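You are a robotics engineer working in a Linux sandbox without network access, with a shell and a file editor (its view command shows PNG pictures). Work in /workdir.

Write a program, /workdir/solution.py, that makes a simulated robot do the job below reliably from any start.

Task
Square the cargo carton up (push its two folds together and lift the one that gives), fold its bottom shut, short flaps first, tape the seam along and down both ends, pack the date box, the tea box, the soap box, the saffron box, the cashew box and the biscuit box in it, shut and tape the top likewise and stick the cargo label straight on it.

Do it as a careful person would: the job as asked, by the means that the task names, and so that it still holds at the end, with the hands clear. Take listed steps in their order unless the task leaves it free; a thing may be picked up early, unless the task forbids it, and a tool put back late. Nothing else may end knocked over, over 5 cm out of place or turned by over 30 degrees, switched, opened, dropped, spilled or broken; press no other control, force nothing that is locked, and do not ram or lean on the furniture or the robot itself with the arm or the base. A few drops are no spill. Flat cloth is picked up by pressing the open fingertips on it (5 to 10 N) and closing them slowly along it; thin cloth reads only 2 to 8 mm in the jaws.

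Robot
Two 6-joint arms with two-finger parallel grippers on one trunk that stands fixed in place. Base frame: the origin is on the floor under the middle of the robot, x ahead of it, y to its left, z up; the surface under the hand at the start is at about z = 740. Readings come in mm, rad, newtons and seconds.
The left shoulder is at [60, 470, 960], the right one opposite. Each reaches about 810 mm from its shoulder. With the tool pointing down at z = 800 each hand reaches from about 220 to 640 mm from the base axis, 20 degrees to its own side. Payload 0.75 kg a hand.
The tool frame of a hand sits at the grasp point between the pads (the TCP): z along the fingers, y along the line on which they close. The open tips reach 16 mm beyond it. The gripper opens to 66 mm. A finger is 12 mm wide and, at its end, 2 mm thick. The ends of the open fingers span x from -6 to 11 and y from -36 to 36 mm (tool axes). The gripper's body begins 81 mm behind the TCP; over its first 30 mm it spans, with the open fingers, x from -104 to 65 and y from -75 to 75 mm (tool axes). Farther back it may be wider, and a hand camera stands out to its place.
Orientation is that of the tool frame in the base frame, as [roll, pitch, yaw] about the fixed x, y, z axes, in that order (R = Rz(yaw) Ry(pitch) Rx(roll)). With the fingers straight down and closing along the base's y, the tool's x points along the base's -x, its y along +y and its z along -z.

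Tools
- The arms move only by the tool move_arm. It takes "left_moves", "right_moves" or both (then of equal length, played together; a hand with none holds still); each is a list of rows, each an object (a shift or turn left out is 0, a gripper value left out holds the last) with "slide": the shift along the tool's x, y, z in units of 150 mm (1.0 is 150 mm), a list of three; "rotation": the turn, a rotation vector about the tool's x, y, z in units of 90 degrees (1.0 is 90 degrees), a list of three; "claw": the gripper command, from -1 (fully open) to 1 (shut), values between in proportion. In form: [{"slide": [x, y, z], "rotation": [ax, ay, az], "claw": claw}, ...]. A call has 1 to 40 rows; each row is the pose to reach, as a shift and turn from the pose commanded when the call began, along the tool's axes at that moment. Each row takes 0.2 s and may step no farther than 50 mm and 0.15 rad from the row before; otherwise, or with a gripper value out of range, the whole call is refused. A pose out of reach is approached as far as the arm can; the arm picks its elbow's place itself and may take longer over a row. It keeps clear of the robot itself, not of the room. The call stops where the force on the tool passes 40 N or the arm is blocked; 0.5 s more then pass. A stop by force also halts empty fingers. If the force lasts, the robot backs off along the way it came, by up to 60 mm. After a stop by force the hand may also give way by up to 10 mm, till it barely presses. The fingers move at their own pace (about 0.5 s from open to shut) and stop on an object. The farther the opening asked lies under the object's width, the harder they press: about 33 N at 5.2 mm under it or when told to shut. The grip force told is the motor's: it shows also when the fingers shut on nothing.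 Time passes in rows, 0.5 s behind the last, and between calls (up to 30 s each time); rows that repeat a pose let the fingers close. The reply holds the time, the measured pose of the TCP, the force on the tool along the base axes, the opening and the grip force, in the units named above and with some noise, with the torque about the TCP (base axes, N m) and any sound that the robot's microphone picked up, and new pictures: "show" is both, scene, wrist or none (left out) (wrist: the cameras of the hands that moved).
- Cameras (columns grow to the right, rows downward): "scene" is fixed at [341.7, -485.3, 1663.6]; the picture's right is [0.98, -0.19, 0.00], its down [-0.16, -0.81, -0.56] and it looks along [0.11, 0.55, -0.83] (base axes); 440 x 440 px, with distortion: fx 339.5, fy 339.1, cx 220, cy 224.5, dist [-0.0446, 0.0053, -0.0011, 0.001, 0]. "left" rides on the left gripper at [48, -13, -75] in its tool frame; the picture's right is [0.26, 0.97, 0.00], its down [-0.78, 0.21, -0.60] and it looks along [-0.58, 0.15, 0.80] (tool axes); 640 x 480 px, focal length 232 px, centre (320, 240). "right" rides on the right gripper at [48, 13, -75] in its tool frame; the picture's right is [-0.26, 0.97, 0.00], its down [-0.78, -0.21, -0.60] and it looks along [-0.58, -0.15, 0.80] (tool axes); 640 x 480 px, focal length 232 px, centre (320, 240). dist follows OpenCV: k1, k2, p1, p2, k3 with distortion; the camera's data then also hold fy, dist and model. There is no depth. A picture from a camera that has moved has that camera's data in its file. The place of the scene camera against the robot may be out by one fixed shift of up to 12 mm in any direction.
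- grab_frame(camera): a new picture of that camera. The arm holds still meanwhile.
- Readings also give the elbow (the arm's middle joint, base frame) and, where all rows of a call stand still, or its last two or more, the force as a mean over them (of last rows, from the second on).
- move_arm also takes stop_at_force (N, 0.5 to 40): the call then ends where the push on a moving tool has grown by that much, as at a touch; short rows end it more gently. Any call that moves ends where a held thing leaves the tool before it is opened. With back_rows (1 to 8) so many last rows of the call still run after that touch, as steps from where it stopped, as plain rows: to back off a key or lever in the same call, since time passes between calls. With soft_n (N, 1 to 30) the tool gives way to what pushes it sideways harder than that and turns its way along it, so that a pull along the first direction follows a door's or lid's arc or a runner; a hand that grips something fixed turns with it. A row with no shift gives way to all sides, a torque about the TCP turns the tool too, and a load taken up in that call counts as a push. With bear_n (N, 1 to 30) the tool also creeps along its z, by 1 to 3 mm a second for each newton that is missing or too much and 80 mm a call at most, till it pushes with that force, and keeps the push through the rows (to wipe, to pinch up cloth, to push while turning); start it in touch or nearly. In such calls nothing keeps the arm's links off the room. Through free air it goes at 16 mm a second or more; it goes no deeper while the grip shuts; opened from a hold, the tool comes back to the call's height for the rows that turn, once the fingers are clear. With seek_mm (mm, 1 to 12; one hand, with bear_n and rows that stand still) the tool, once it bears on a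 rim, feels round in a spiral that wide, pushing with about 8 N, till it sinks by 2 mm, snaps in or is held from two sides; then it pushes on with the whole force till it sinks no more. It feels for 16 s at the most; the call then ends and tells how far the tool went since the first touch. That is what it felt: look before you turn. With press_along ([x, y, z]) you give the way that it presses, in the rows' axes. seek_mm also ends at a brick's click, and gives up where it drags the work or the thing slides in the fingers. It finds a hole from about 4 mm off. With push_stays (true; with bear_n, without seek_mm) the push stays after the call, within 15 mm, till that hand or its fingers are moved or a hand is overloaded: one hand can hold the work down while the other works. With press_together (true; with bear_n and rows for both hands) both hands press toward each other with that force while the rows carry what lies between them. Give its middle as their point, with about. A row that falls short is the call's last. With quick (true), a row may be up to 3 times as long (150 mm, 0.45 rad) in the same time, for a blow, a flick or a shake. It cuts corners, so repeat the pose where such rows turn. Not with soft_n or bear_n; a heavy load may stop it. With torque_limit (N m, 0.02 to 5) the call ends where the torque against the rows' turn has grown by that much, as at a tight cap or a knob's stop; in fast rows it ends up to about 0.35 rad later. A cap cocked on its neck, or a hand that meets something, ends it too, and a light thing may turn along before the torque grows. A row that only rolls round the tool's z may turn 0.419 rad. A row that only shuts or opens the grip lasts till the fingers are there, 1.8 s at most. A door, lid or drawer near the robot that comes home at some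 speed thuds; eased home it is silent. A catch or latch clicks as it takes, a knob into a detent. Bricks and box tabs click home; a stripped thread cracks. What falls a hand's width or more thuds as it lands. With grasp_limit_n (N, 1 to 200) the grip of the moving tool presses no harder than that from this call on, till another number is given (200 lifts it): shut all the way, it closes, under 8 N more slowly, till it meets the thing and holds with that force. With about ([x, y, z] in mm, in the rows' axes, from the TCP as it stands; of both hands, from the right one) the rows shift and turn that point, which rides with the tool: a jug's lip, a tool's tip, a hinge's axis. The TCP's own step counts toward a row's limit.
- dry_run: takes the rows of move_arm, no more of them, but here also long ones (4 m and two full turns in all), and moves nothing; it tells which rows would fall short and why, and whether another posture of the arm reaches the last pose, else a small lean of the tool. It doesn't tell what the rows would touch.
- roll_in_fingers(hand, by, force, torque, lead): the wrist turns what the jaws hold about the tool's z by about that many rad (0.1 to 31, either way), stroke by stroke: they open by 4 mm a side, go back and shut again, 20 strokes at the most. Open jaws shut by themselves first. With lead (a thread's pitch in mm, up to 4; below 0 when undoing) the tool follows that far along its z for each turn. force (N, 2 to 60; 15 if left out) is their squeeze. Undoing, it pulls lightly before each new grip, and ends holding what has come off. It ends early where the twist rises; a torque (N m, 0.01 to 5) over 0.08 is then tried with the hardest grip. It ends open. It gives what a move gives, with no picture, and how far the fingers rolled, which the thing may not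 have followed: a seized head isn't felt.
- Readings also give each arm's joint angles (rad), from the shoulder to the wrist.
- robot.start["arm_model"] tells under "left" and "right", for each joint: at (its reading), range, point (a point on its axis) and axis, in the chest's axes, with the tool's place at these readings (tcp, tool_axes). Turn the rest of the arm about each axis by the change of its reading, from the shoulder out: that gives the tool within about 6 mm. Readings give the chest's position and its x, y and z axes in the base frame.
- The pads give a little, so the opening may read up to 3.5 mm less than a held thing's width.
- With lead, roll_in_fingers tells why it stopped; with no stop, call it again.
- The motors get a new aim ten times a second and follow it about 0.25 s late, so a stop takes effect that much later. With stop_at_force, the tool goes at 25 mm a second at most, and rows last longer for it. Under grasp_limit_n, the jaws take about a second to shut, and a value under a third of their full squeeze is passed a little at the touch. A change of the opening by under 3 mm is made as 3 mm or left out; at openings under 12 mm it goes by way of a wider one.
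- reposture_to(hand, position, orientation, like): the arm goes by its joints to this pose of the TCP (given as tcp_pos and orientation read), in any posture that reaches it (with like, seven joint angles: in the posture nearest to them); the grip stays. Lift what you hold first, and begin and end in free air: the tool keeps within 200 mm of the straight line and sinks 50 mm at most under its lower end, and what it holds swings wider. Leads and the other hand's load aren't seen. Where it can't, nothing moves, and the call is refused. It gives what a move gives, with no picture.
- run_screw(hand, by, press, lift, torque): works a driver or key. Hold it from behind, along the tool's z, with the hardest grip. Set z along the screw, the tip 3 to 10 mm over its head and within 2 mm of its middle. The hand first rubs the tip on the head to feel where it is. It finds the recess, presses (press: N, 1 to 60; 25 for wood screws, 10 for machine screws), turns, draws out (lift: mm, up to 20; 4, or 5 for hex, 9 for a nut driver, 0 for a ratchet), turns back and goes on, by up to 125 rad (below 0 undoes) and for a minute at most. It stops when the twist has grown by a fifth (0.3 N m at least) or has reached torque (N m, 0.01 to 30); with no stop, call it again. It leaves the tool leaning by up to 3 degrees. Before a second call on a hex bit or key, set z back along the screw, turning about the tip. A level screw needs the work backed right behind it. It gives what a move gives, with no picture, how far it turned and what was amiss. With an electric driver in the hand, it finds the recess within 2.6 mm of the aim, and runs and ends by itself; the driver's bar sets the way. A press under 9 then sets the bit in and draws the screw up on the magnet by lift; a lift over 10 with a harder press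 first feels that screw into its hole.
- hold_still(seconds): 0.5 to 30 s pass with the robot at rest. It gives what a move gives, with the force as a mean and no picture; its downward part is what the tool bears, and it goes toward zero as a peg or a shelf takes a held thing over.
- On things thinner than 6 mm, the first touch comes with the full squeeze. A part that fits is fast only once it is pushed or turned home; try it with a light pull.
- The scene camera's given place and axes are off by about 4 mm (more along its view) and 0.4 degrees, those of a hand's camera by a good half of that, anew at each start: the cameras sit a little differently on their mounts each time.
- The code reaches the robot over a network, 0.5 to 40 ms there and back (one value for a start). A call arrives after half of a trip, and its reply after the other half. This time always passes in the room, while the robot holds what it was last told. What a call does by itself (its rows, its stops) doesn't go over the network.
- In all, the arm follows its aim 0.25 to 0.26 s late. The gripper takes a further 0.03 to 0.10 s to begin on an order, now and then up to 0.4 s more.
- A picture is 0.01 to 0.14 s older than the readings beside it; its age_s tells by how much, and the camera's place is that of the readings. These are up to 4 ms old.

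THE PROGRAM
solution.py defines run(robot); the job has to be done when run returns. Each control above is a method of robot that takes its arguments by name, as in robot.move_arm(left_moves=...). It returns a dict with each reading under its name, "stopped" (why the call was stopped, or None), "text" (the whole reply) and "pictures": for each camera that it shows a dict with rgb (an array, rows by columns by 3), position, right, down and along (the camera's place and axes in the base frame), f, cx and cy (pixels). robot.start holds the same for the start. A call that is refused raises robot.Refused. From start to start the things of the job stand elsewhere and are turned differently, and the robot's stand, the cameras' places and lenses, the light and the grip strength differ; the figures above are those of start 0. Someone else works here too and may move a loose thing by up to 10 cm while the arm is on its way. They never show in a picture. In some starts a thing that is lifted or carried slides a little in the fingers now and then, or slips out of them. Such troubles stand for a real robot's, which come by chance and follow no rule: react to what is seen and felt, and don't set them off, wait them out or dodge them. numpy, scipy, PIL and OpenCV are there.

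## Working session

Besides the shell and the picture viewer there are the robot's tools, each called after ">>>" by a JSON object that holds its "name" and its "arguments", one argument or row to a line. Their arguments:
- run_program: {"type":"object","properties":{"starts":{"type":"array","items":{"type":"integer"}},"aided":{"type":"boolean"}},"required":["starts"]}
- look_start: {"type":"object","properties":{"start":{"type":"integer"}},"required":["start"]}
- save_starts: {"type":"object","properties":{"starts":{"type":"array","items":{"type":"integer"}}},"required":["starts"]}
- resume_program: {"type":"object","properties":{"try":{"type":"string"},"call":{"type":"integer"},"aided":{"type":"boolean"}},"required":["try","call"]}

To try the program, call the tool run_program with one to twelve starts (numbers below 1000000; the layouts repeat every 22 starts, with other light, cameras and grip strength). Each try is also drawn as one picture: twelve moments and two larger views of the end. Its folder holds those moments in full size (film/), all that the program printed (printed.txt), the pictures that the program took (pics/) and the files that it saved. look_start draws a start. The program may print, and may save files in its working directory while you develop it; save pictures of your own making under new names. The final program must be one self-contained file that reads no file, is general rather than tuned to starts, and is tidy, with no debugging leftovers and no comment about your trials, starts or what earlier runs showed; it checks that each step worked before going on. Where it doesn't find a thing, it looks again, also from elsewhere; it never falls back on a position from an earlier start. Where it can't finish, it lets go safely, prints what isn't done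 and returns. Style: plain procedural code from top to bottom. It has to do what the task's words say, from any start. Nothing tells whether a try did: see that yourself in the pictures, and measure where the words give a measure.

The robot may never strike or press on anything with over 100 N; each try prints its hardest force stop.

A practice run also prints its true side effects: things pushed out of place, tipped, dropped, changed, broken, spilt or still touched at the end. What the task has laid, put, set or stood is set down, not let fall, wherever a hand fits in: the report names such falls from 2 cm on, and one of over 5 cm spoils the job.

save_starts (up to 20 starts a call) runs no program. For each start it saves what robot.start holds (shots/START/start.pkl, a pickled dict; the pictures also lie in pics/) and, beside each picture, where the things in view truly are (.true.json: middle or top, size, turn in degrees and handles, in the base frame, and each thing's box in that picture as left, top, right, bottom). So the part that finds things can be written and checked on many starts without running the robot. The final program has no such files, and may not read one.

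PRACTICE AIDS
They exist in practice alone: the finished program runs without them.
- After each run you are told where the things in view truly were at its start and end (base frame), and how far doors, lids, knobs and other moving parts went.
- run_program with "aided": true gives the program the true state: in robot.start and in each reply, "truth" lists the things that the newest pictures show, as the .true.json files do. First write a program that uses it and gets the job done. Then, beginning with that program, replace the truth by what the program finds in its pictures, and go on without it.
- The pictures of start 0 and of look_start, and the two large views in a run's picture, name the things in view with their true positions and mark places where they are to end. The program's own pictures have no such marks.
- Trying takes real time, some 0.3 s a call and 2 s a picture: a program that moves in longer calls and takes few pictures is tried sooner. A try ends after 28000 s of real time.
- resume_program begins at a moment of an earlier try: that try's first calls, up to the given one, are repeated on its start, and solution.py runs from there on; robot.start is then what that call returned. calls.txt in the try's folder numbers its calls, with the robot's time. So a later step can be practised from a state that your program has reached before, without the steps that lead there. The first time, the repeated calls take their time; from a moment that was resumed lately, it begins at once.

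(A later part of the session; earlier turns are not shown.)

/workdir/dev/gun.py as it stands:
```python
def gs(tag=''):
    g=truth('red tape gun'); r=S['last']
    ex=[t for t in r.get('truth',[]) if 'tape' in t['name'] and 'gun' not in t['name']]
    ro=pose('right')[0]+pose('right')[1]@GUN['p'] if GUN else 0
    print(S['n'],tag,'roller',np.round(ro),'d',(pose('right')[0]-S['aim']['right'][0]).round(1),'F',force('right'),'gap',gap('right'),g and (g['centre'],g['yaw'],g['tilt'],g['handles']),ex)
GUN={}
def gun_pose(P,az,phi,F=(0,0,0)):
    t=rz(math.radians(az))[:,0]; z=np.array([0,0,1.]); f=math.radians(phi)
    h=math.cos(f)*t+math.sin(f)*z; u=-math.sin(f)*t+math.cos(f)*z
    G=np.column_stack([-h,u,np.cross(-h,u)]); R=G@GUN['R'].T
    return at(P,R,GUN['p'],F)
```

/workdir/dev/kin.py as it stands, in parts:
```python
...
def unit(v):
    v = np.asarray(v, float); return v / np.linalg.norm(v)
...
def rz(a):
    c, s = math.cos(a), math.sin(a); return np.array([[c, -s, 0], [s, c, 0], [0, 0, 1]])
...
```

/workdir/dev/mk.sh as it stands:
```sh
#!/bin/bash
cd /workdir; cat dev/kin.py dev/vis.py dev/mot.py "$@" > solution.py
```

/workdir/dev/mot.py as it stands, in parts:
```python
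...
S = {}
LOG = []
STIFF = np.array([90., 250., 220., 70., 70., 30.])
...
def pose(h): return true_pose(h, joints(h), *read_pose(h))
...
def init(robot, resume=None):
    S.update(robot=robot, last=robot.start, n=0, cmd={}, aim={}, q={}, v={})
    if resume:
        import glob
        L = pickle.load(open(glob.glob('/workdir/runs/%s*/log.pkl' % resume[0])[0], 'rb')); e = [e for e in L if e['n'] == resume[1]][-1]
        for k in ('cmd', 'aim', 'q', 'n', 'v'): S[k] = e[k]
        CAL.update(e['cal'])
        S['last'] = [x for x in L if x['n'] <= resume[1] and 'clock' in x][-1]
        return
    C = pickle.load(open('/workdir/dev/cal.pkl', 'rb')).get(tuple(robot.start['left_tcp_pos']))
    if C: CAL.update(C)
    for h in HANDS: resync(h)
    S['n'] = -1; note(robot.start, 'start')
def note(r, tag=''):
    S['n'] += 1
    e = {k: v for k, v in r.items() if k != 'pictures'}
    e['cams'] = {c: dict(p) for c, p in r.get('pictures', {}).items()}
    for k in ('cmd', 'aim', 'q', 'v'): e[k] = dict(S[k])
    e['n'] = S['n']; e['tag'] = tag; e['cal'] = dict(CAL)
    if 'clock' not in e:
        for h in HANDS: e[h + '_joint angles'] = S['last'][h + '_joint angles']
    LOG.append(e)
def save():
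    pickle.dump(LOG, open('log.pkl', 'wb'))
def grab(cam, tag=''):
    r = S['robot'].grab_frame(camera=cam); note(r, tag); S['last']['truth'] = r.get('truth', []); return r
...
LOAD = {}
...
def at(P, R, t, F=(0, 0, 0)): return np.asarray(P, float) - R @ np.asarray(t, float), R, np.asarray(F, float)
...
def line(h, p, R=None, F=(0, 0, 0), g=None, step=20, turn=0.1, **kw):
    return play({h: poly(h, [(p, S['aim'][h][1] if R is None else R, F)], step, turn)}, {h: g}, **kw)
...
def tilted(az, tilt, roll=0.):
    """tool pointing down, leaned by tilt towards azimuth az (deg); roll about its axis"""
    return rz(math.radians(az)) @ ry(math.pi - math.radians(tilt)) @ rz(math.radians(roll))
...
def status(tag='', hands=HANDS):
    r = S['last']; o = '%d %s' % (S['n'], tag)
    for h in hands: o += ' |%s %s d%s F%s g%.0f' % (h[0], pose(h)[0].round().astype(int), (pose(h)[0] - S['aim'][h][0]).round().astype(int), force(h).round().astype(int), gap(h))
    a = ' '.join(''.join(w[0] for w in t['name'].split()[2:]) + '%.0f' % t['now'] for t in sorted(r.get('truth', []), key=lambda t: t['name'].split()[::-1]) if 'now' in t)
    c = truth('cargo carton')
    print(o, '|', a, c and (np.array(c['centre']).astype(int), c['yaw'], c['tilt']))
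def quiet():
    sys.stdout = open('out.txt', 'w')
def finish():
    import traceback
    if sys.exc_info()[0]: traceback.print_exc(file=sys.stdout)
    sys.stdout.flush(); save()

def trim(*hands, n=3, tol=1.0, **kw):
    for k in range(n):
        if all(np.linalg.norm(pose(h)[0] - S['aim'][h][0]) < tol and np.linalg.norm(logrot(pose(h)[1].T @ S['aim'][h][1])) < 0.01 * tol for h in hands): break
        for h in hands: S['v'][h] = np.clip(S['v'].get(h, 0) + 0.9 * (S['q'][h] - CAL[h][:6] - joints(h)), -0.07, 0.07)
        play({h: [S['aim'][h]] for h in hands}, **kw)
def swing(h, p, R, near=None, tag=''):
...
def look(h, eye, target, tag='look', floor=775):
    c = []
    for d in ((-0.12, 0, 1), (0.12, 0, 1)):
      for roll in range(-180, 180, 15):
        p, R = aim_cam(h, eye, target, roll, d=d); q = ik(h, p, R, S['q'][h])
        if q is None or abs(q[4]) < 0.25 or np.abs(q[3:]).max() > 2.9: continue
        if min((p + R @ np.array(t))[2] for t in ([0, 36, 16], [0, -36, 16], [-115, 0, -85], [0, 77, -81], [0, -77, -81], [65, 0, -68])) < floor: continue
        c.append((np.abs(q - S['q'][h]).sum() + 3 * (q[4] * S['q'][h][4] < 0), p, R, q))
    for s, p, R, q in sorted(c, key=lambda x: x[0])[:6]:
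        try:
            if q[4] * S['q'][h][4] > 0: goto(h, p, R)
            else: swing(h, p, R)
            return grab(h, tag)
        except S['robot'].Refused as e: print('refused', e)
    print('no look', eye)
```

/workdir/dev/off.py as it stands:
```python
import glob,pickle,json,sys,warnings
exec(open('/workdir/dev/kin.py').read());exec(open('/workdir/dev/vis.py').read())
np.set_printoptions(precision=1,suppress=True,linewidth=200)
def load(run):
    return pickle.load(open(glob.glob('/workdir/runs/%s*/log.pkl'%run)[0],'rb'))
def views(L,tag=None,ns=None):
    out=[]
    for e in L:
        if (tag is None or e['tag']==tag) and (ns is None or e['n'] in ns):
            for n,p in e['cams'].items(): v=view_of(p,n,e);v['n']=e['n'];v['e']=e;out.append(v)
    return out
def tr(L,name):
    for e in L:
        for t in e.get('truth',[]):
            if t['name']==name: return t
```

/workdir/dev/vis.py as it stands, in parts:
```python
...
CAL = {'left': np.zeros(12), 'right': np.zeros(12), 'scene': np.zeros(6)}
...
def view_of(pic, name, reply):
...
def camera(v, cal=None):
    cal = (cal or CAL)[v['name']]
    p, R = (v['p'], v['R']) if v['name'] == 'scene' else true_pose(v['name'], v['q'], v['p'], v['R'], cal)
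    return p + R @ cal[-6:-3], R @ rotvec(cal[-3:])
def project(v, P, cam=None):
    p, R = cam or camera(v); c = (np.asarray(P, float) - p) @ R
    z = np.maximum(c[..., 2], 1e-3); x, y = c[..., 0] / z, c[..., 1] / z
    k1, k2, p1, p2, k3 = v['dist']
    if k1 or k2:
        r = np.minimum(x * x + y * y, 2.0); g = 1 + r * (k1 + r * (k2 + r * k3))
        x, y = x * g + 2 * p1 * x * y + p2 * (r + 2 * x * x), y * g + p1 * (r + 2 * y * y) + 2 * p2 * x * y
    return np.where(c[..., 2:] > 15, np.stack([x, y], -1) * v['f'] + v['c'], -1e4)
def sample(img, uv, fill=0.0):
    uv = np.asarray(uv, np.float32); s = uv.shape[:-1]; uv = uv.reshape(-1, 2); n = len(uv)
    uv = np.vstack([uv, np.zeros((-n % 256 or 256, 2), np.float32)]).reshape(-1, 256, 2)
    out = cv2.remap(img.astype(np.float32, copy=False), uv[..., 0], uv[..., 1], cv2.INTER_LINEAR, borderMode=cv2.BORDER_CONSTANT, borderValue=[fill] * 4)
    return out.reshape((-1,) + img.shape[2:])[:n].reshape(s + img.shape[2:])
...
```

>>> {"name": "resume_program", "arguments": {
  "try": "015_start18",
  "call": 16,
  "aided": true
}}

```text
start 18: the program ran to its end; ended at 39 s after 12 calls; force stops 0; side effects: parcel gun is still touched; picture: runs/017_start18/film.png
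truly, at the start (base frame, mm): cargo carton middle [383.0, 102.0, 742.0], turned -86.0 degrees; date box middle [331.0, 334.0, 758.0], turned 96.0 degrees; cargo carton inside top [339.0, 99.0, 828.0], turned -86.0 degrees; tea box middle [611.0, 442.0, 760.0], turned 66.0 degrees; soap box middle [308.0, 450.0, 755.0], turned -153.0 degrees; saffron box middle [509.0, 342.0, 751.0], turned -74.0 degrees; cashew box middle [619.0, 307.0, 759.0], turned 99.0 degrees; biscuit box middle [452.0, 475.0, 757.0], turned -20.0 degrees; cargo label middle [292.0, -286.0, 815.0], turned -101.0 degrees; cargo carton back bottom flap middle [300.0, -74.0, 752.0], turned to 0.0 degrees (shut 90.0, open 0.0); cargo carton back wall middle [394.0, -68.0, 752.0], turned to 178.0 degrees (shut 90.0, open 0.0); cargo carton front bottom flap middle [289.0, 96.0, 742.0], turned to 0.0 degrees (shut 90.0, open 0.0); cargo carton left bottom flap middle [291.0, 131.0, 749.0], turned to 0.0 degrees (shut 90.0, open 0.0); cargo carton left wall middle [381.0, 137.0, 749.0], turned to 2.0 degrees (shut 90.0, open 0.0); cargo carton back top flap middle [488.0, -62.0, 752.0], turned to 0.0 degrees (shut 90.0, open 0.0); cargo carton front top flap middle [477.0, 108.0, 742.0], turned to 0.0 degrees (shut 90.0, open 0.0)
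truly, at the end (base frame, mm): date box middle [331.0, 334.0, 758.0], turned 96.0 degrees; cargo carton inside top [339.0, 99.0, 828.0], turned -86.0 degrees; tea box middle [611.0, 442.0, 760.0], turned 66.0 degrees; soap box middle [308.0, 450.0, 755.0], turned -153.0 degrees; saffron box middle [509.0, 342.0, 751.0], turned -74.0 degrees; cashew box middle [619.0, 307.0, 759.0], turned 99.0 degrees; biscuit box middle [452.0, 475.0, 757.0], turned -20.0 degrees; cargo label middle [292.0, -286.0, 815.0], turned -101.0 degrees; red tape gun middle [470.0, -107.0, 940.0], turned -30.0 degrees; cargo carton back top flap middle [488.0, -62.0, 752.0], turned to 0.0 degrees (shut 90.0, open 0.0); cargo carton front top flap middle [477.0, 108.0, 742.0], turned to 0.0 degrees (shut 90.0, open 0.0); cargo carton left top flap middle [471.0, 143.0, 749.0], turned to 0.0 degrees (shut 90.0, open 0.0); cargo carton back wall middle [394.0, -68.0, 752.0], turned to 178.0 degrees (shut 90.0, open 0.0); cargo carton left wall middle [381.0, 137.0, 749.0], turned to 2.0 degrees (shut 90.0, open 0.0); leaflet middle [780.0, -71.0, 873.0], turned -89.0 degrees; cargo carton back bottom flap middle [300.0, -74.0, 752.0], turned to 0.0 degrees (shut 90.0, open 0.0)
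truly, parts that move: cargo carton back bottom flap turns from 90 (shut) to 0 (open) degrees: 0 at the start, 0 to 0 on the way, 0 at the end; cargo carton back wall turns from 90 (shut) to 0 (open) degrees: 178 at the start, 178 to 178 on the way, 178 at the end; cargo carton front bottom flap turns from 90 (shut) to 0 (open) degrees: 0 at the start, 0 to 0 on the way, 0 at the end; cargo carton left bottom flap turns from 90 (shut) to 0 (open) degrees: 0 at the start, 0 to 0 on the way, 0 at the end; cargo carton left wall turns from 90 (shut) to 0 (open) degrees: 2 at the start, 2 to 2 on the way, 2 at the end; cargo carton back top flap turns from 90 (shut) to 0 (open) degrees: 0 at the start, 0 to 0 on the way, 0 at the end; cargo carton front top flap turns from 90 (shut) to 0 (open) degrees: 0 at the start, 0 to 0 on the way, 0 at the end; cargo carton left top flap turns from 90 (shut) to 0 (open) degrees: 0 at the start, 0 to 0 on the way, 0 at the end
18  roller [ 468. -115.  867.] d [  4.   -0.2 -18.6] F [ 4.3  3.5 -3.2] gap 21.7 ([478.0, -111.0, 1016.0], -34.0, 88, [[440.0, -86.0, 1099.0]]) []
20  roller [ 468. -115.  867.] d [  3.5  -0.3 -18.5] F [ 1.8  2.4 -3.7] gap 21.7 ([478.0, -111.0, 1016.0], -34.0, 88, [[439.0, -86.0, 1099.0]]) []
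24  roller [ 466. -109.  791.] d [-1.3  0.9 -4.1] F [ 0.5  1.6 -4.5] gap 21.7 ([469.0, -106.0, 940.0], -30.0, 90, [[429.0, -83.0, 1023.0]]) []
26  roller [ 467. -109.  791.] d [-1.5  0.9 -4.2] F [ 1.3  0.2 -4. ] gap 21.7 ([470.0, -107.0, 940.0], -30.0, 90, [[429.0, -83.0, 1023.0]]) []
```

```bash
cd /workdir; python3 dev/mont.py - 2 1 all:look
```

```text
/workdir/runs/017_start18 4 (1280, 960)
```

View /workdir/v.png

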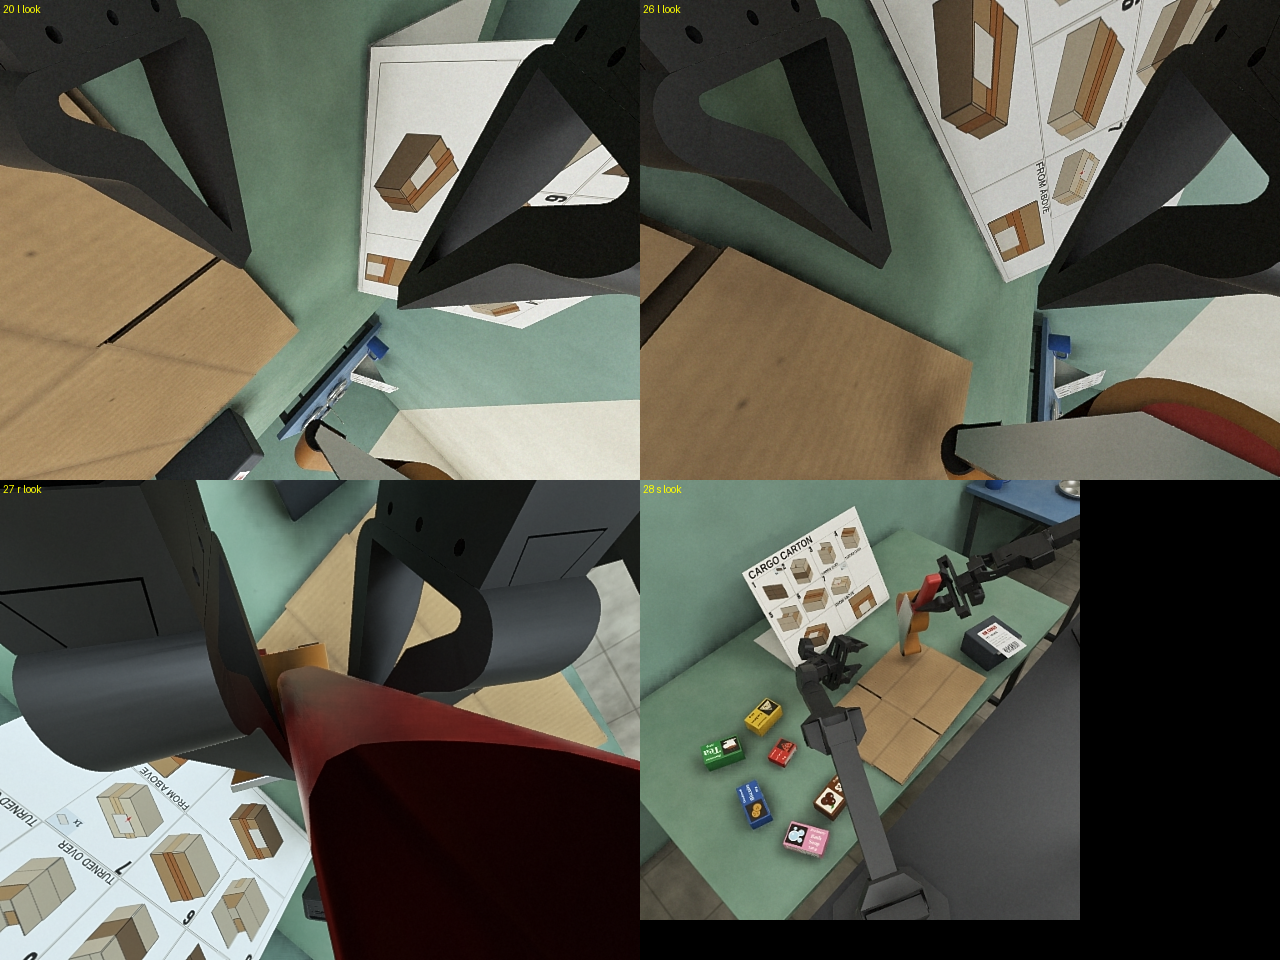

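```bash
cd /workdir; cat > dev/up.py <<'E'
import sys
exec(open('/workdir/dev/off.py').read())
from PIL import Image, ImageDraw
# usage: up.py run cols cams[:tags] x,y,z|truthname width_mm [ns] : upright crops round a point
run=sorted(glob.glob('/workdir/runs/*'),key=lambda s:int(s.split('/')[-1].split('_')[0]))[-1] if sys.argv[1]=='-' else glob.glob('/workdir/runs/%s*'%sys.argv[1])[0]
L=pickle.load(open(run+'/log.pkl','rb'));cols=int(sys.argv[2]);cams,_,tag=sys.argv[3].partition(':');w=float(sys.argv[5]);ns=eval('['+sys.argv[6]+']') if len(sys.argv)>6 else None
ims=[];N=int(min(480,1500/cols))
for e in L:
    if (ns and e['n'] not in ns) or (tag and not any(e['tag'].startswith(t) for t in tag.split(','))): continue
    for c,p in e['cams'].items():
        if cams!='all' and c not in cams.split(','): continue
        CAL.update(e['cal']); v=view_of(p,c,e); T=np.array(eval(sys.argv[4]),float); eye=camera(v)[0]
        z=unit(T-eye); x=unit(np.cross(z,[0,0,1]) if abs(z[2])<0.95 else np.cross(z,[1,0,0])); y=np.cross(z,x)
        a,b=np.meshgrid(np.linspace(-w/2,w/2,N),np.linspace(-w*0.4,w*0.4,int(N*0.8)))
        im=Image.fromarray(sample(v['rgb'],project(v,T+a[...,None]*x+b[...,None]*y)).astype(np.uint8))
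        ImageDraw.Draw(im).text((3,3),'%d %s %s'%(e['n'],c[0],e['tag']),fill=(255,255,0));ims.append(im)
w,h=ims[0].size
W=Image.new('RGB',(w*cols,h*((len(ims)+cols-1)//cols)))
for k,i in enumerate(ims):W.paste(i,(k%cols*w,k//cols*h))
W.save('/workdir/v.png');print(run,len(ims),W.size)
E
sed -i 's/for d in ((-0.12, 0, 1), (0.12, 0, 1)):/for d in ((-0.2, 0, 1),):/' dev/mot.py
python3 - <<'E'
s=open('/workdir/dev/mot.py').read()
s=s.replace("        CAL.update(e['cal'])\n","        CAL.update(e['cal']); GUN.update(e.get('gun', {})); LOAD.update(e.get('load', {}))\n")
s=s.replace("e['cal'] = dict(CAL)","e['cal'] = dict(CAL); e['gun'] = dict(GUN); e['load'] = dict(LOAD)")
s=s.replace("LOG = []","LOG = []; GUN = {}")
s=s.replace("    sys.stdout = open('out.txt', 'w')","    sys.stdout = open('out.txt', 'w')")
s=s.replace("STD = (","STD = ('mean force', ")
open('/workdir/dev/mot.py','w').write(s)
s=open('/workdir/dev/gun.py').read().replace("GUN={}\n","")
open('/workdir/dev/gun.py','w').write(s)
E
cat > dev/e8.py <<'E'
def run(robot):
    init(robot,('017',28))
    try:
        GUN['R']=np.array([[-0.809,0,-0.588],[0,1,0],[0.588,0,-0.809]]); GUN['R']=Rot.from_matrix(GUN['R']).as_matrix(); GUN['p']=np.array([-160.4,-37.6,107.6]); LOAD['right']=(np.array([-63,3,37.]),4.0)
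        az=150; t=rz(math.radians(az))[:,0]; P0=np.array([470,-110,753.5+12])
        line('left',pose('left')[0]+[0,0,60])
        RL=tilted(-95,45,180); T=[2,0,16]
        swing('left',*at([450,40,800],RL,T)[:2]); line('left',*at([450,40,753],RL,T,[0,0,-10]),step=10); status()
        for dz,F in ((10,0),(0,0),(0,4),(0,8)):
            line('right',*gun_pose(P0+[0,0,dz],az,70,[0,0,-F]),step=5,show='scene',tag='t'); gs(); grab('left','t')
        for s in (15,30,50,80):
            line('right',*gun_pose(P0+t*s,az,70,[0,0,-8]),step=5,show='scene',tag='t'); gs(); grab('left','t')
        status()
        for dz in (10,30):
            line('right',*gun_pose(P0+t*80+[0,0,dz],az,70),step=5,show='scene',tag='t'); gs(); grab('left','t')
        status()
    finally: finish()
E
dev/mk.sh dev/gun.py dev/e8.py
```

```text
(no output)
```

>>> {"name": "resume_program", "arguments": {
  "try": "017_start18",
  "call": 28,
  "aided": true
}}

```text
start 18: the program ran to its end; ended at 54 s after 23 calls; force stops 0; side effects: parcel back is still touched; parcel back top is still touched; parcel gun is still touched; picture: runs/018_start18/film.png
truly, at the start (base frame, mm): cargo carton middle [383.0, 102.0, 742.0], turned -86.0 degrees; date box middle [331.0, 334.0, 758.0], turned 96.0 degrees; cargo carton inside top [339.0, 99.0, 828.0], turned -86.0 degrees; tea box middle [611.0, 442.0, 760.0], turned 66.0 degrees; soap box middle [308.0, 450.0, 755.0], turned -153.0 degrees; saffron box middle [509.0, 342.0, 751.0], turned -74.0 degrees; cashew box middle [619.0, 307.0, 759.0], turned 99.0 degrees; biscuit box middle [452.0, 475.0, 757.0], turned -20.0 degrees; cargo label middle [292.0, -286.0, 815.0], turned -101.0 degrees; cargo carton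 back bottom flap middle [300.0, -74.0, 752.0], turned to 0.0 degrees (shut 90.0, open 0.0); cargo carton back wall middle [394.0, -68.0, 752.0], turned to 178.0 degrees (shut 90.0, open 0.0); cargo carton front bottom flap middle [289.0, 96.0, 742.0], turned to 0.0 degrees (shut 90.0, open 0.0); cargo carton left bottom flap middle [291.0, 131.0, 749.0], turned to 0.0 degrees (shut 90.0, open 0.0); cargo carton left wall middle [381.0, 137.0, 749.0], turned to 2.0 degrees (shut 90.0, open 0.0); cargo carton back top flap middle [488.0, -62.0, 752.0], turned to 0.0 degrees (shut 90.0, open 0.0); cargo carton front top flap middle [477.0, 108.0, 742.0], turned to 0.0 degrees (shut 90.0, open 0.0)
truly, at the end (base frame, mm): cargo carton middle [386.0, 98.0, 742.0], turned -87.0 degrees; date box middle [331.0, 334.0, 758.0], turned 96.0 degrees; cargo carton inside top [342.0, 95.0, 829.0], turned -87.0 degrees; tea box middle [611.0, 442.0, 760.0], turned 66.0 degrees; soap box middle [308.0, 450.0, 755.0], turned -153.0 degrees; saffron box middle [509.0, 342.0, 751.0], turned -74.0 degrees; cashew box middle [619.0, 307.0, 759.0], turned 99.0 degrees; biscuit box middle [452.0, 475.0, 757.0], turned -20.0 degrees; cargo label middle [292.0, -286.0, 815.0], turned -101.0 degrees; cargo carton front top flap middle [480.0, 104.0, 742.0], turned to 0.1 degrees (shut 90.0, open 0.0); red tape gun middle [446.0, -91.0, 916.0], turned -30.0 degrees; cargo carton left top flap middle [474.0, 139.0, 749.0], turned to 0.0 degrees (shut 90.0, open 0.0); cargo carton left wall middle [384.0, 133.0, 749.0], turned to 2.0 degrees (shut 90.0, open 0.0); cargo carton back top flap middle [490.0, -66.0, 751.0], turned to 0.5 degrees (shut 90.0, open 0.0); cargo carton back wall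 middle [396.0, -71.0, 752.0], turned to 178.0 degrees (shut 90.0, open 0.0); cargo carton front bottom flap middle [292.0, 93.0, 742.0], turned to 0.0 degrees (shut 90.0, open 0.0)
truly, parts that move: cargo carton back bottom flap turns from 90 (shut) to 0 (open) degrees: 0 at the start, 0 to 0 on the way, 0 at the end; cargo carton back wall turns from 90 (shut) to 0 (open) degrees: 178 at the start, 178 to 178 on the way, 178 at the end; cargo carton front bottom flap turns from 90 (shut) to 0 (open) degrees: 0 at the start, 0 to 0 on the way, 0 at the end; cargo carton left bottom flap turns from 90 (shut) to 0 (open) degrees: 0 at the start, 0 to 0 on the way, 0 at the end; cargo carton left wall turns from 90 (shut) to 0 (open) degrees: 2 at the start, 2 to 2 on the way, 2 at the end; cargo carton back top flap turns from 90 (shut) to 0 (open) degrees: 0 at the start, 0 to 0.5 on the way, 0.5 at the end; cargo carton front top flap turns from 90 (shut) to 0 (open) degrees: 0 at the start, 0 to 0.1 on the way, 0.1 at the end; cargo carton left top flap turns from 90 (shut) to 0 (open) degrees: 0 at the start, 0 to 0 on the way, 0 at the end
 6.6] [ 45.1  12.8 111.4  32.8   0.6 121.4]
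JUMP right t 2 [ 46.4  12.6 111.7  80.4  -0.6  75. ] [ 45.8  12.7 111.6 148.2  -0.2   6.6]
42 t !! None ["right hand out of reach, approached as far as the arm can: row 2 (row 2: the arm can't take that pose from this posture; short by 17.0 mm and 0.07 rad)"]
42  roller [ 460. -113.  764.] d [0. 0. 0.] F [ 3.3 -0.6  4.2] gap 21.7 ([467.0, -109.0, 916.0], -33.0, 88, [[424.0, -83.0, 996.0]]) []
JUMP right t 1 [ 46.6  12.6 111.7  95.8  -0.4  59.6] [ 45.9  12.7 111.5  29.9   0.3 125. ]
44 t !! None ["right hand out of reach, approached as far as the arm can: row 2 (row 2: the arm can't take that pose from this posture; short by 8.0 mm and 0.052 rad)"]
44  roller [ 451. -102.  764.] d [0. 0. 0.] F [0.7 0.2 2.8] gap 21.7 ([460.0, -100.0, 916.0], -32.0, 88, [[417.0, -75.0, 997.0]]) []
JUMP right t 0 [ 47.1  12.7 111.5 147.3  -0.2   8.7] [ 46.4  12.9 111.3  61.6   0.6  94. ]
JUMP right t 1 [ 47.8  12.5 111.8  87.7  -0.8  68.8] [ 47.1  12.7 111.5 147.3  -0.2   8.7]
46 t !! None ["right hand out of reach, approached as far as the arm can: row 1 (row 1: the arm can't take that pose from this posture; short by 7.0 mm and 0.035 rad)"]
46  roller [ 451. -102.  764.] d [0. 0. 0.] F [2.2 1.1 2.9] gap 21.7 ([459.0, -100.0, 916.0], -32.0, 88, [[417.0, -75.0, 997.0]]) []
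47  |l [450  56 763] d[-2  3  0] F[-8  8 21] g66 |r [430 -79 958] d[0 0 0] F[2 1 3] g22 | fbf0 btf0 ftf0 ltf0 bw178 lw2 (array([386,  98, 742]), -86.0, 0)
JUMP right t 0 [ 47.2  12.6 111.5 128.9  -0.3  27.1] [ 46.4  12.9 111.3  63.3   0.6  92.3]
48 t !! None ["right hand out of reach, approached as far as the arm can: row 1 (row 1: the arm can't take that pose from this posture; short by 5.0 mm and 0.035 rad)"]
48  roller [ 449. -102.  764.] d [0. 0. 0.] F [3.  0.7 2.4] gap 21.7 ([458.0, -100.0, 916.0], -31.0, 88, [[415.0, -75.0, 997.0]]) []
JUMP right t 0 [ 47.2  12.3 111.5  17.6   0.6 138. ] [ 46.5  12.6 111.5  66.5   1.   88.7]
JUMP right t 1 [ 47.8  11.9 111.6 150.8  -0.9   5.3] [ 47.2  12.3 111.5  17.6   0.6 138. ]
50 t !! None ["right hand out of reach, approached as far as the arm can: row 2 (row 2: the arm can't take that pose from this posture; short by 8.0 mm and 0.052 rad)"]
50  roller [433. -92. 764.] d [0. 0. 0.] F [2.8 2.6 0.1] gap 21.7 ([446.0, -91.0, 916.0], -30.0, 89, [[404.0, -69.0, 998.0]]) []
51  |l [450  56 763] d[-2  3  0] F[-7  9 22] g66 |r [416 -72 959] d[0 0 0] F[3 3 0] g22 | fbf0 btf0 ftf0 ltf0 bw178 lw2 (array([386,  98, 742]), -87.0, 0)
```

```bash
cd /workdir; python3 dev/up.py - 4 left:t 460,-105,780 200
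```

```text
/workdir/runs/018_start18 10 (1500, 900)
```

View /workdir/v.png

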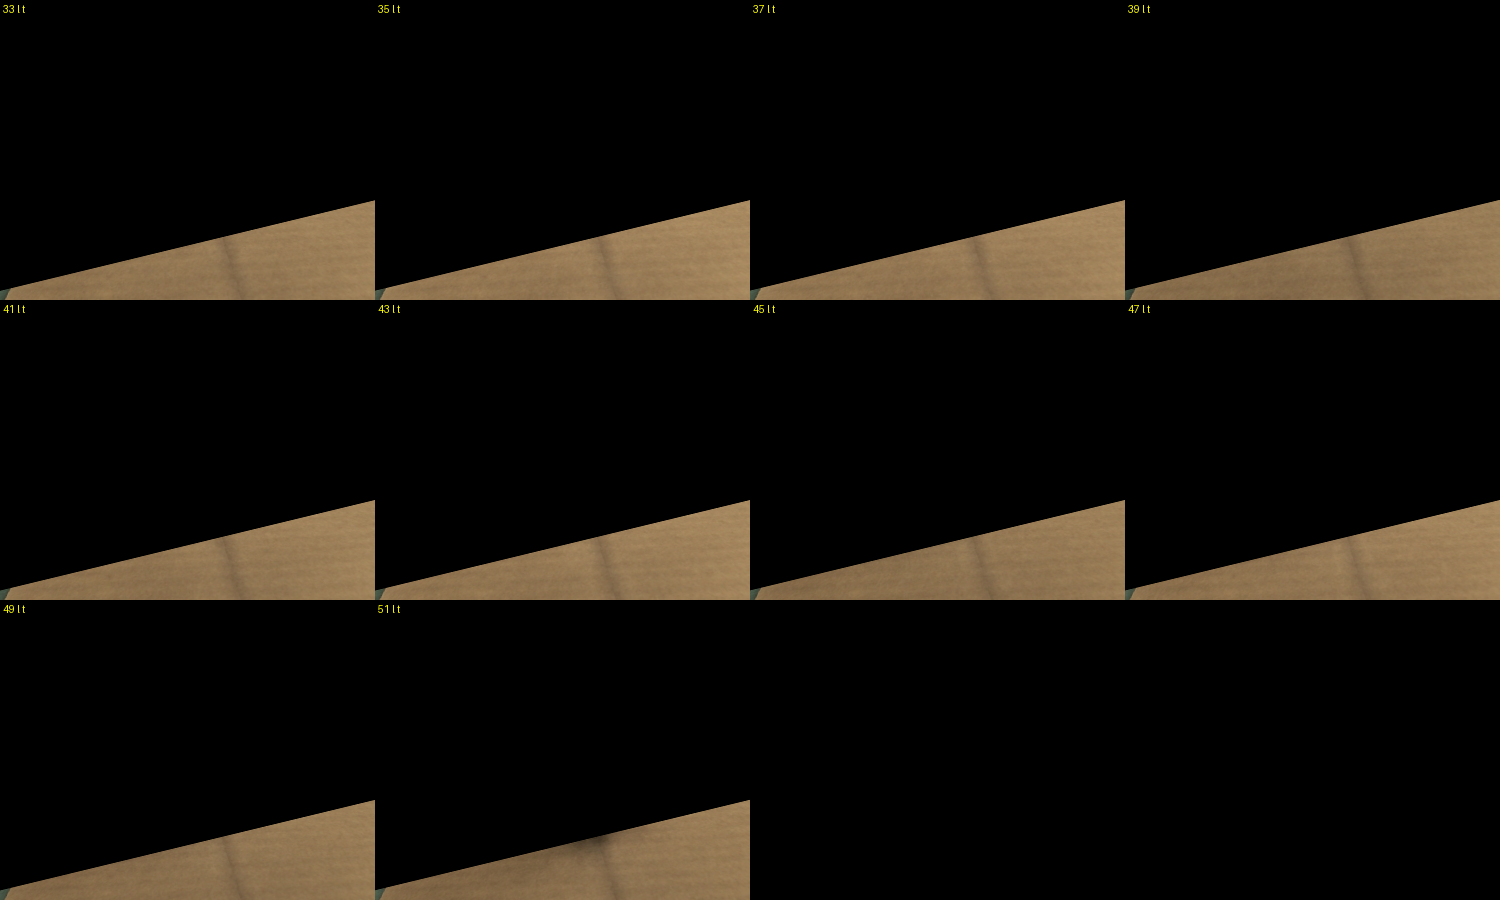

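```bash
cd /workdir; cat > dev/e8.py <<'E'
def run(robot):
    init(robot,('017',28)); quiet()
    try:
        GUN['R']=np.array([[-0.809,0,-0.588],[0,1,0],[0.588,0,-0.809]]); GUN['R']=Rot.from_matrix(GUN['R']).as_matrix(); GUN['p']=np.array([-160.4,-37.6,107.6]); LOAD['right']=(np.array([-63,3,37.]),4.0)
        az=178; t=rz(math.radians(az))[:,0]; P0=np.array([470,-90,753.5+12])
        line('left',pose('left')[0]+[0,0,60])
        swing('right',*gun_pose(P0+[0,0,60],az,70)[:2]); print(np.degrees(S['q']['right'])); trim('right')
        RL=tilted(-90,35,0); T=[2,0,16]
        swing('left',*at([430,50,800],RL,T)[:2]); line('left',*at([430,50,753],RL,T,[0,0,-5]),step=10); status()
        for dz,F in ((10,0),(0,0),(0,4),(0,8)):
            line('right',*gun_pose(P0+[0,0,dz],az,70,[0,0,-F]),step=5,tag='t'); gs(); grab('left','t')
        for s in (15,30,50,80):
            line('right',*gun_pose(P0+t*s,az,70,[0,0,-8]),step=5,tag='t'); gs(); grab('left','t')
        status()
        for dz in (10,30,50):
            line('right',*gun_pose(P0+t*80+[0,0,dz],az,70),step=5,show='scene',tag='t'); gs(); grab('left','t')
        status()
    finally: finish()
E
dev/mk.sh dev/gun.py dev/e8.py; cat > dev/o.sh <<'E'
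#!/bin/bash
d=$(ls -d /workdir/runs/* | sort | tail -1); cat $d/out.txt | cut -c1-${1:-330}
E
chmod +x dev/o.sh
```

```text
(no output)
```

>>> {"name": "resume_program", "arguments": {
  "try": "017_start18",
  "call": 28,
  "aided": true
}}

```text
start 18: the program crashed; ended at 40 s after 2 calls; force stops 0; side effects: parcel gun is still touched; picture: runs/019_start18/film.png
truly, at the start (base frame, mm): cargo carton middle [383.0, 102.0, 742.0], turned -86.0 degrees; date box middle [331.0, 334.0, 758.0], turned 96.0 degrees; cargo carton inside top [339.0, 99.0, 828.0], turned -86.0 degrees; tea box middle [611.0, 442.0, 760.0], turned 66.0 degrees; soap box middle [308.0, 450.0, 755.0], turned -153.0 degrees; saffron box middle [509.0, 342.0, 751.0], turned -74.0 degrees; cashew box middle [619.0, 307.0, 759.0], turned 99.0 degrees; biscuit box middle [452.0, 475.0, 757.0], turned -20.0 degrees; cargo label middle [292.0, -286.0, 815.0], turned -101.0 degrees; cargo carton back bottom flap middle [300.0, -74.0, 752.0], turned to 0.0 degrees (shut 90.0, open 0.0); cargo carton back wall middle [394.0, -68.0, 752.0], turned to 178.0 degrees (shut 90.0, open 0.0); cargo carton front bottom flap middle [289.0, 96.0, 742.0], turned to 0.0 degrees (shut 90.0, open 0.0); cargo carton left bottom flap middle [291.0, 131.0, 749.0], turned to 0.0 degrees (shut 90.0, open 0.0); cargo carton left wall middle [381.0, 137.0, 749.0], turned to 2.0 degrees (shut 90.0, open 0.0); cargo carton back top flap middle [488.0, -62.0, 752.0], turned to 0.0 degrees (shut 90.0, open 0.0); cargo carton front top flap middle [477.0, 108.0, 742.0], turned to 0.0 degrees (shut 90.0, open 0.0)
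truly, at the end (base frame, mm): date box middle [331.0, 334.0, 758.0], turned 96.0 degrees; cargo carton inside top [339.0, 99.0, 828.0], turned -86.0 degrees; tea box middle [611.0, 442.0, 760.0], turned 66.0 degrees; soap box middle [308.0, 450.0, 755.0], turned -153.0 degrees; saffron box middle [509.0, 342.0, 751.0], turned -74.0 degrees; cashew box middle [619.0, 307.0, 759.0], turned 99.0 degrees; biscuit box middle [452.0, 475.0, 757.0], turned -20.0 degrees; cargo label middle [292.0, -286.0, 815.0], turned -101.0 degrees; red tape gun middle [469.0, -106.0, 940.0], turned -30.0 degrees; cargo carton back top flap middle [488.0, -62.0, 752.0], turned to 0.0 degrees (shut 90.0, open 0.0); cargo carton front top flap middle [477.0, 108.0, 742.0], turned to 0.0 degrees (shut 90.0, open 0.0); cargo carton left top flap middle [471.0, 143.0, 749.0], turned to 0.0 degrees (shut 90.0, open 0.0); cargo carton back wall middle [394.0, -68.0, 752.0], turned to 178.0 degrees (shut 90.0, open 0.0); cargo carton left wall middle [381.0, 137.0, 749.0], turned to 2.0 degrees (shut 90.0, open 0.0); leaflet middle [780.0, -71.0, 873.0], turned -89.0 degrees; cargo carton back bottom flap middle [300.0, -74.0, 752.0], turned to 0.0 degrees (shut 90.0, open 0.0)
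truly, parts that move: cargo carton back bottom flap turns from 90 (shut) to 0 (open) degrees: 0 at the start, 0 to 0 on the way, 0 at the end; cargo carton back wall turns from 90 (shut) to 0 (open) degrees: 178 at the start, 178 to 178 on the way, 178 at the end; cargo carton front bottom flap turns from 90 (shut) to 0 (open) degrees: 0 at the start, 0 to 0 on the way, 0 at the end; cargo carton left bottom flap turns from 90 (shut) to 0 (open) degrees: 0 at the start, 0 to 0 on the way, 0 at the end; cargo carton left wall turns from 90 (shut) to 0 (open) degrees: 2 at the start, 2 to 2 on the way, 2 at the end; cargo carton back top flap turns from 90 (shut) to 0 (open) degrees: 0 at the start, 0 to 0 on the way, 0 at the end; cargo carton front top flap turns from 90 (shut) to 0 (open) degrees: 0 at the start, 0 to 0 on the way, 0 at the end; cargo carton left top flap turns from 90 (shut) to 0 (open) degrees: 0 at the start, 0 to 0 on the way, 0 at the end
Traceback (most recent call last):
  File "solution.py", line 354, in run
    swing('right',*gun_pose(P0+[0,0,60],az,70)[:2]); print(np.degrees(S['q']['right'])); trim('right')
    ~~~~~^^^^^^^^^^^^^^^^^^^^^^^^^^^^^^^^^^^^^^^^^^
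  File "solution.py", line 318, in swing
    r = S['last'] = S['robot'].reposture_to(hand=h, position=list(pc), orientation=list(Rot.from_matrix(Rc).as_euler('xyz')), like=list(np.insert(q - CAL[h][:6], 2, 0)))
                    ~~~~~~~~~~~~~~~~~~~~~~~^^^^^^^^^^^^^^^^^^^^^^^^^^^^^^^^^^^^^^^^^^^^^^^^^^^^^^^^^^^^^^^^^^^^^^^^^^^^^^^^^^^^^^^^^^^^^^^^^^^^^^^^^^^^^^^^^^^^^^^^^^^^^^
Refused: it found no way there; nothing moved
```

```bash
cd /workdir; dev/o.sh; python3 dev/up.py - 4 left:t 435,-90,780 200
```

```text
Traceback (most recent call last):
  File "solution.py", line 354, in run
    swing('right',*gun_pose(P0+[0,0,60],az,70)[:2]); print(np.degrees(S['q']['right'])); trim('right')
    ~~~~~^^^^^^^^^^^^^^^^^^^^^^^^^^^^^^^^^^^^^^^^^^
  File "solution.py", line 318, in swing
    r = S['last'] = S['robot'].reposture_to(hand=h, position=list(pc), orientation=list(Rot.from_matrix(Rc).as_euler('xyz')), like=list(np.insert(q - CAL[h][:6], 2, 0)))
                    ~~~~~~~~~~~~~~~~~~~~~~~^^^^^^^^^^^^^^^^^^^^^^^^^^^^^^^^^^^^^^^^^^^^^^^^^^^^^^^^^^^^^^^^^^^^^^^^^^^^^^^^^^^^^^^^^^^^^^^^^^^^^^^^^^^^^^^^^^^^^^^^^^^^^^
Refused: it found no way there; nothing movedTraceback (most recent call last):
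  File "/workdir/dev/up.py", line 17, in <module>
    w,h=ims[0].size
        ~~~^^^
IndexError: list index out of range
```

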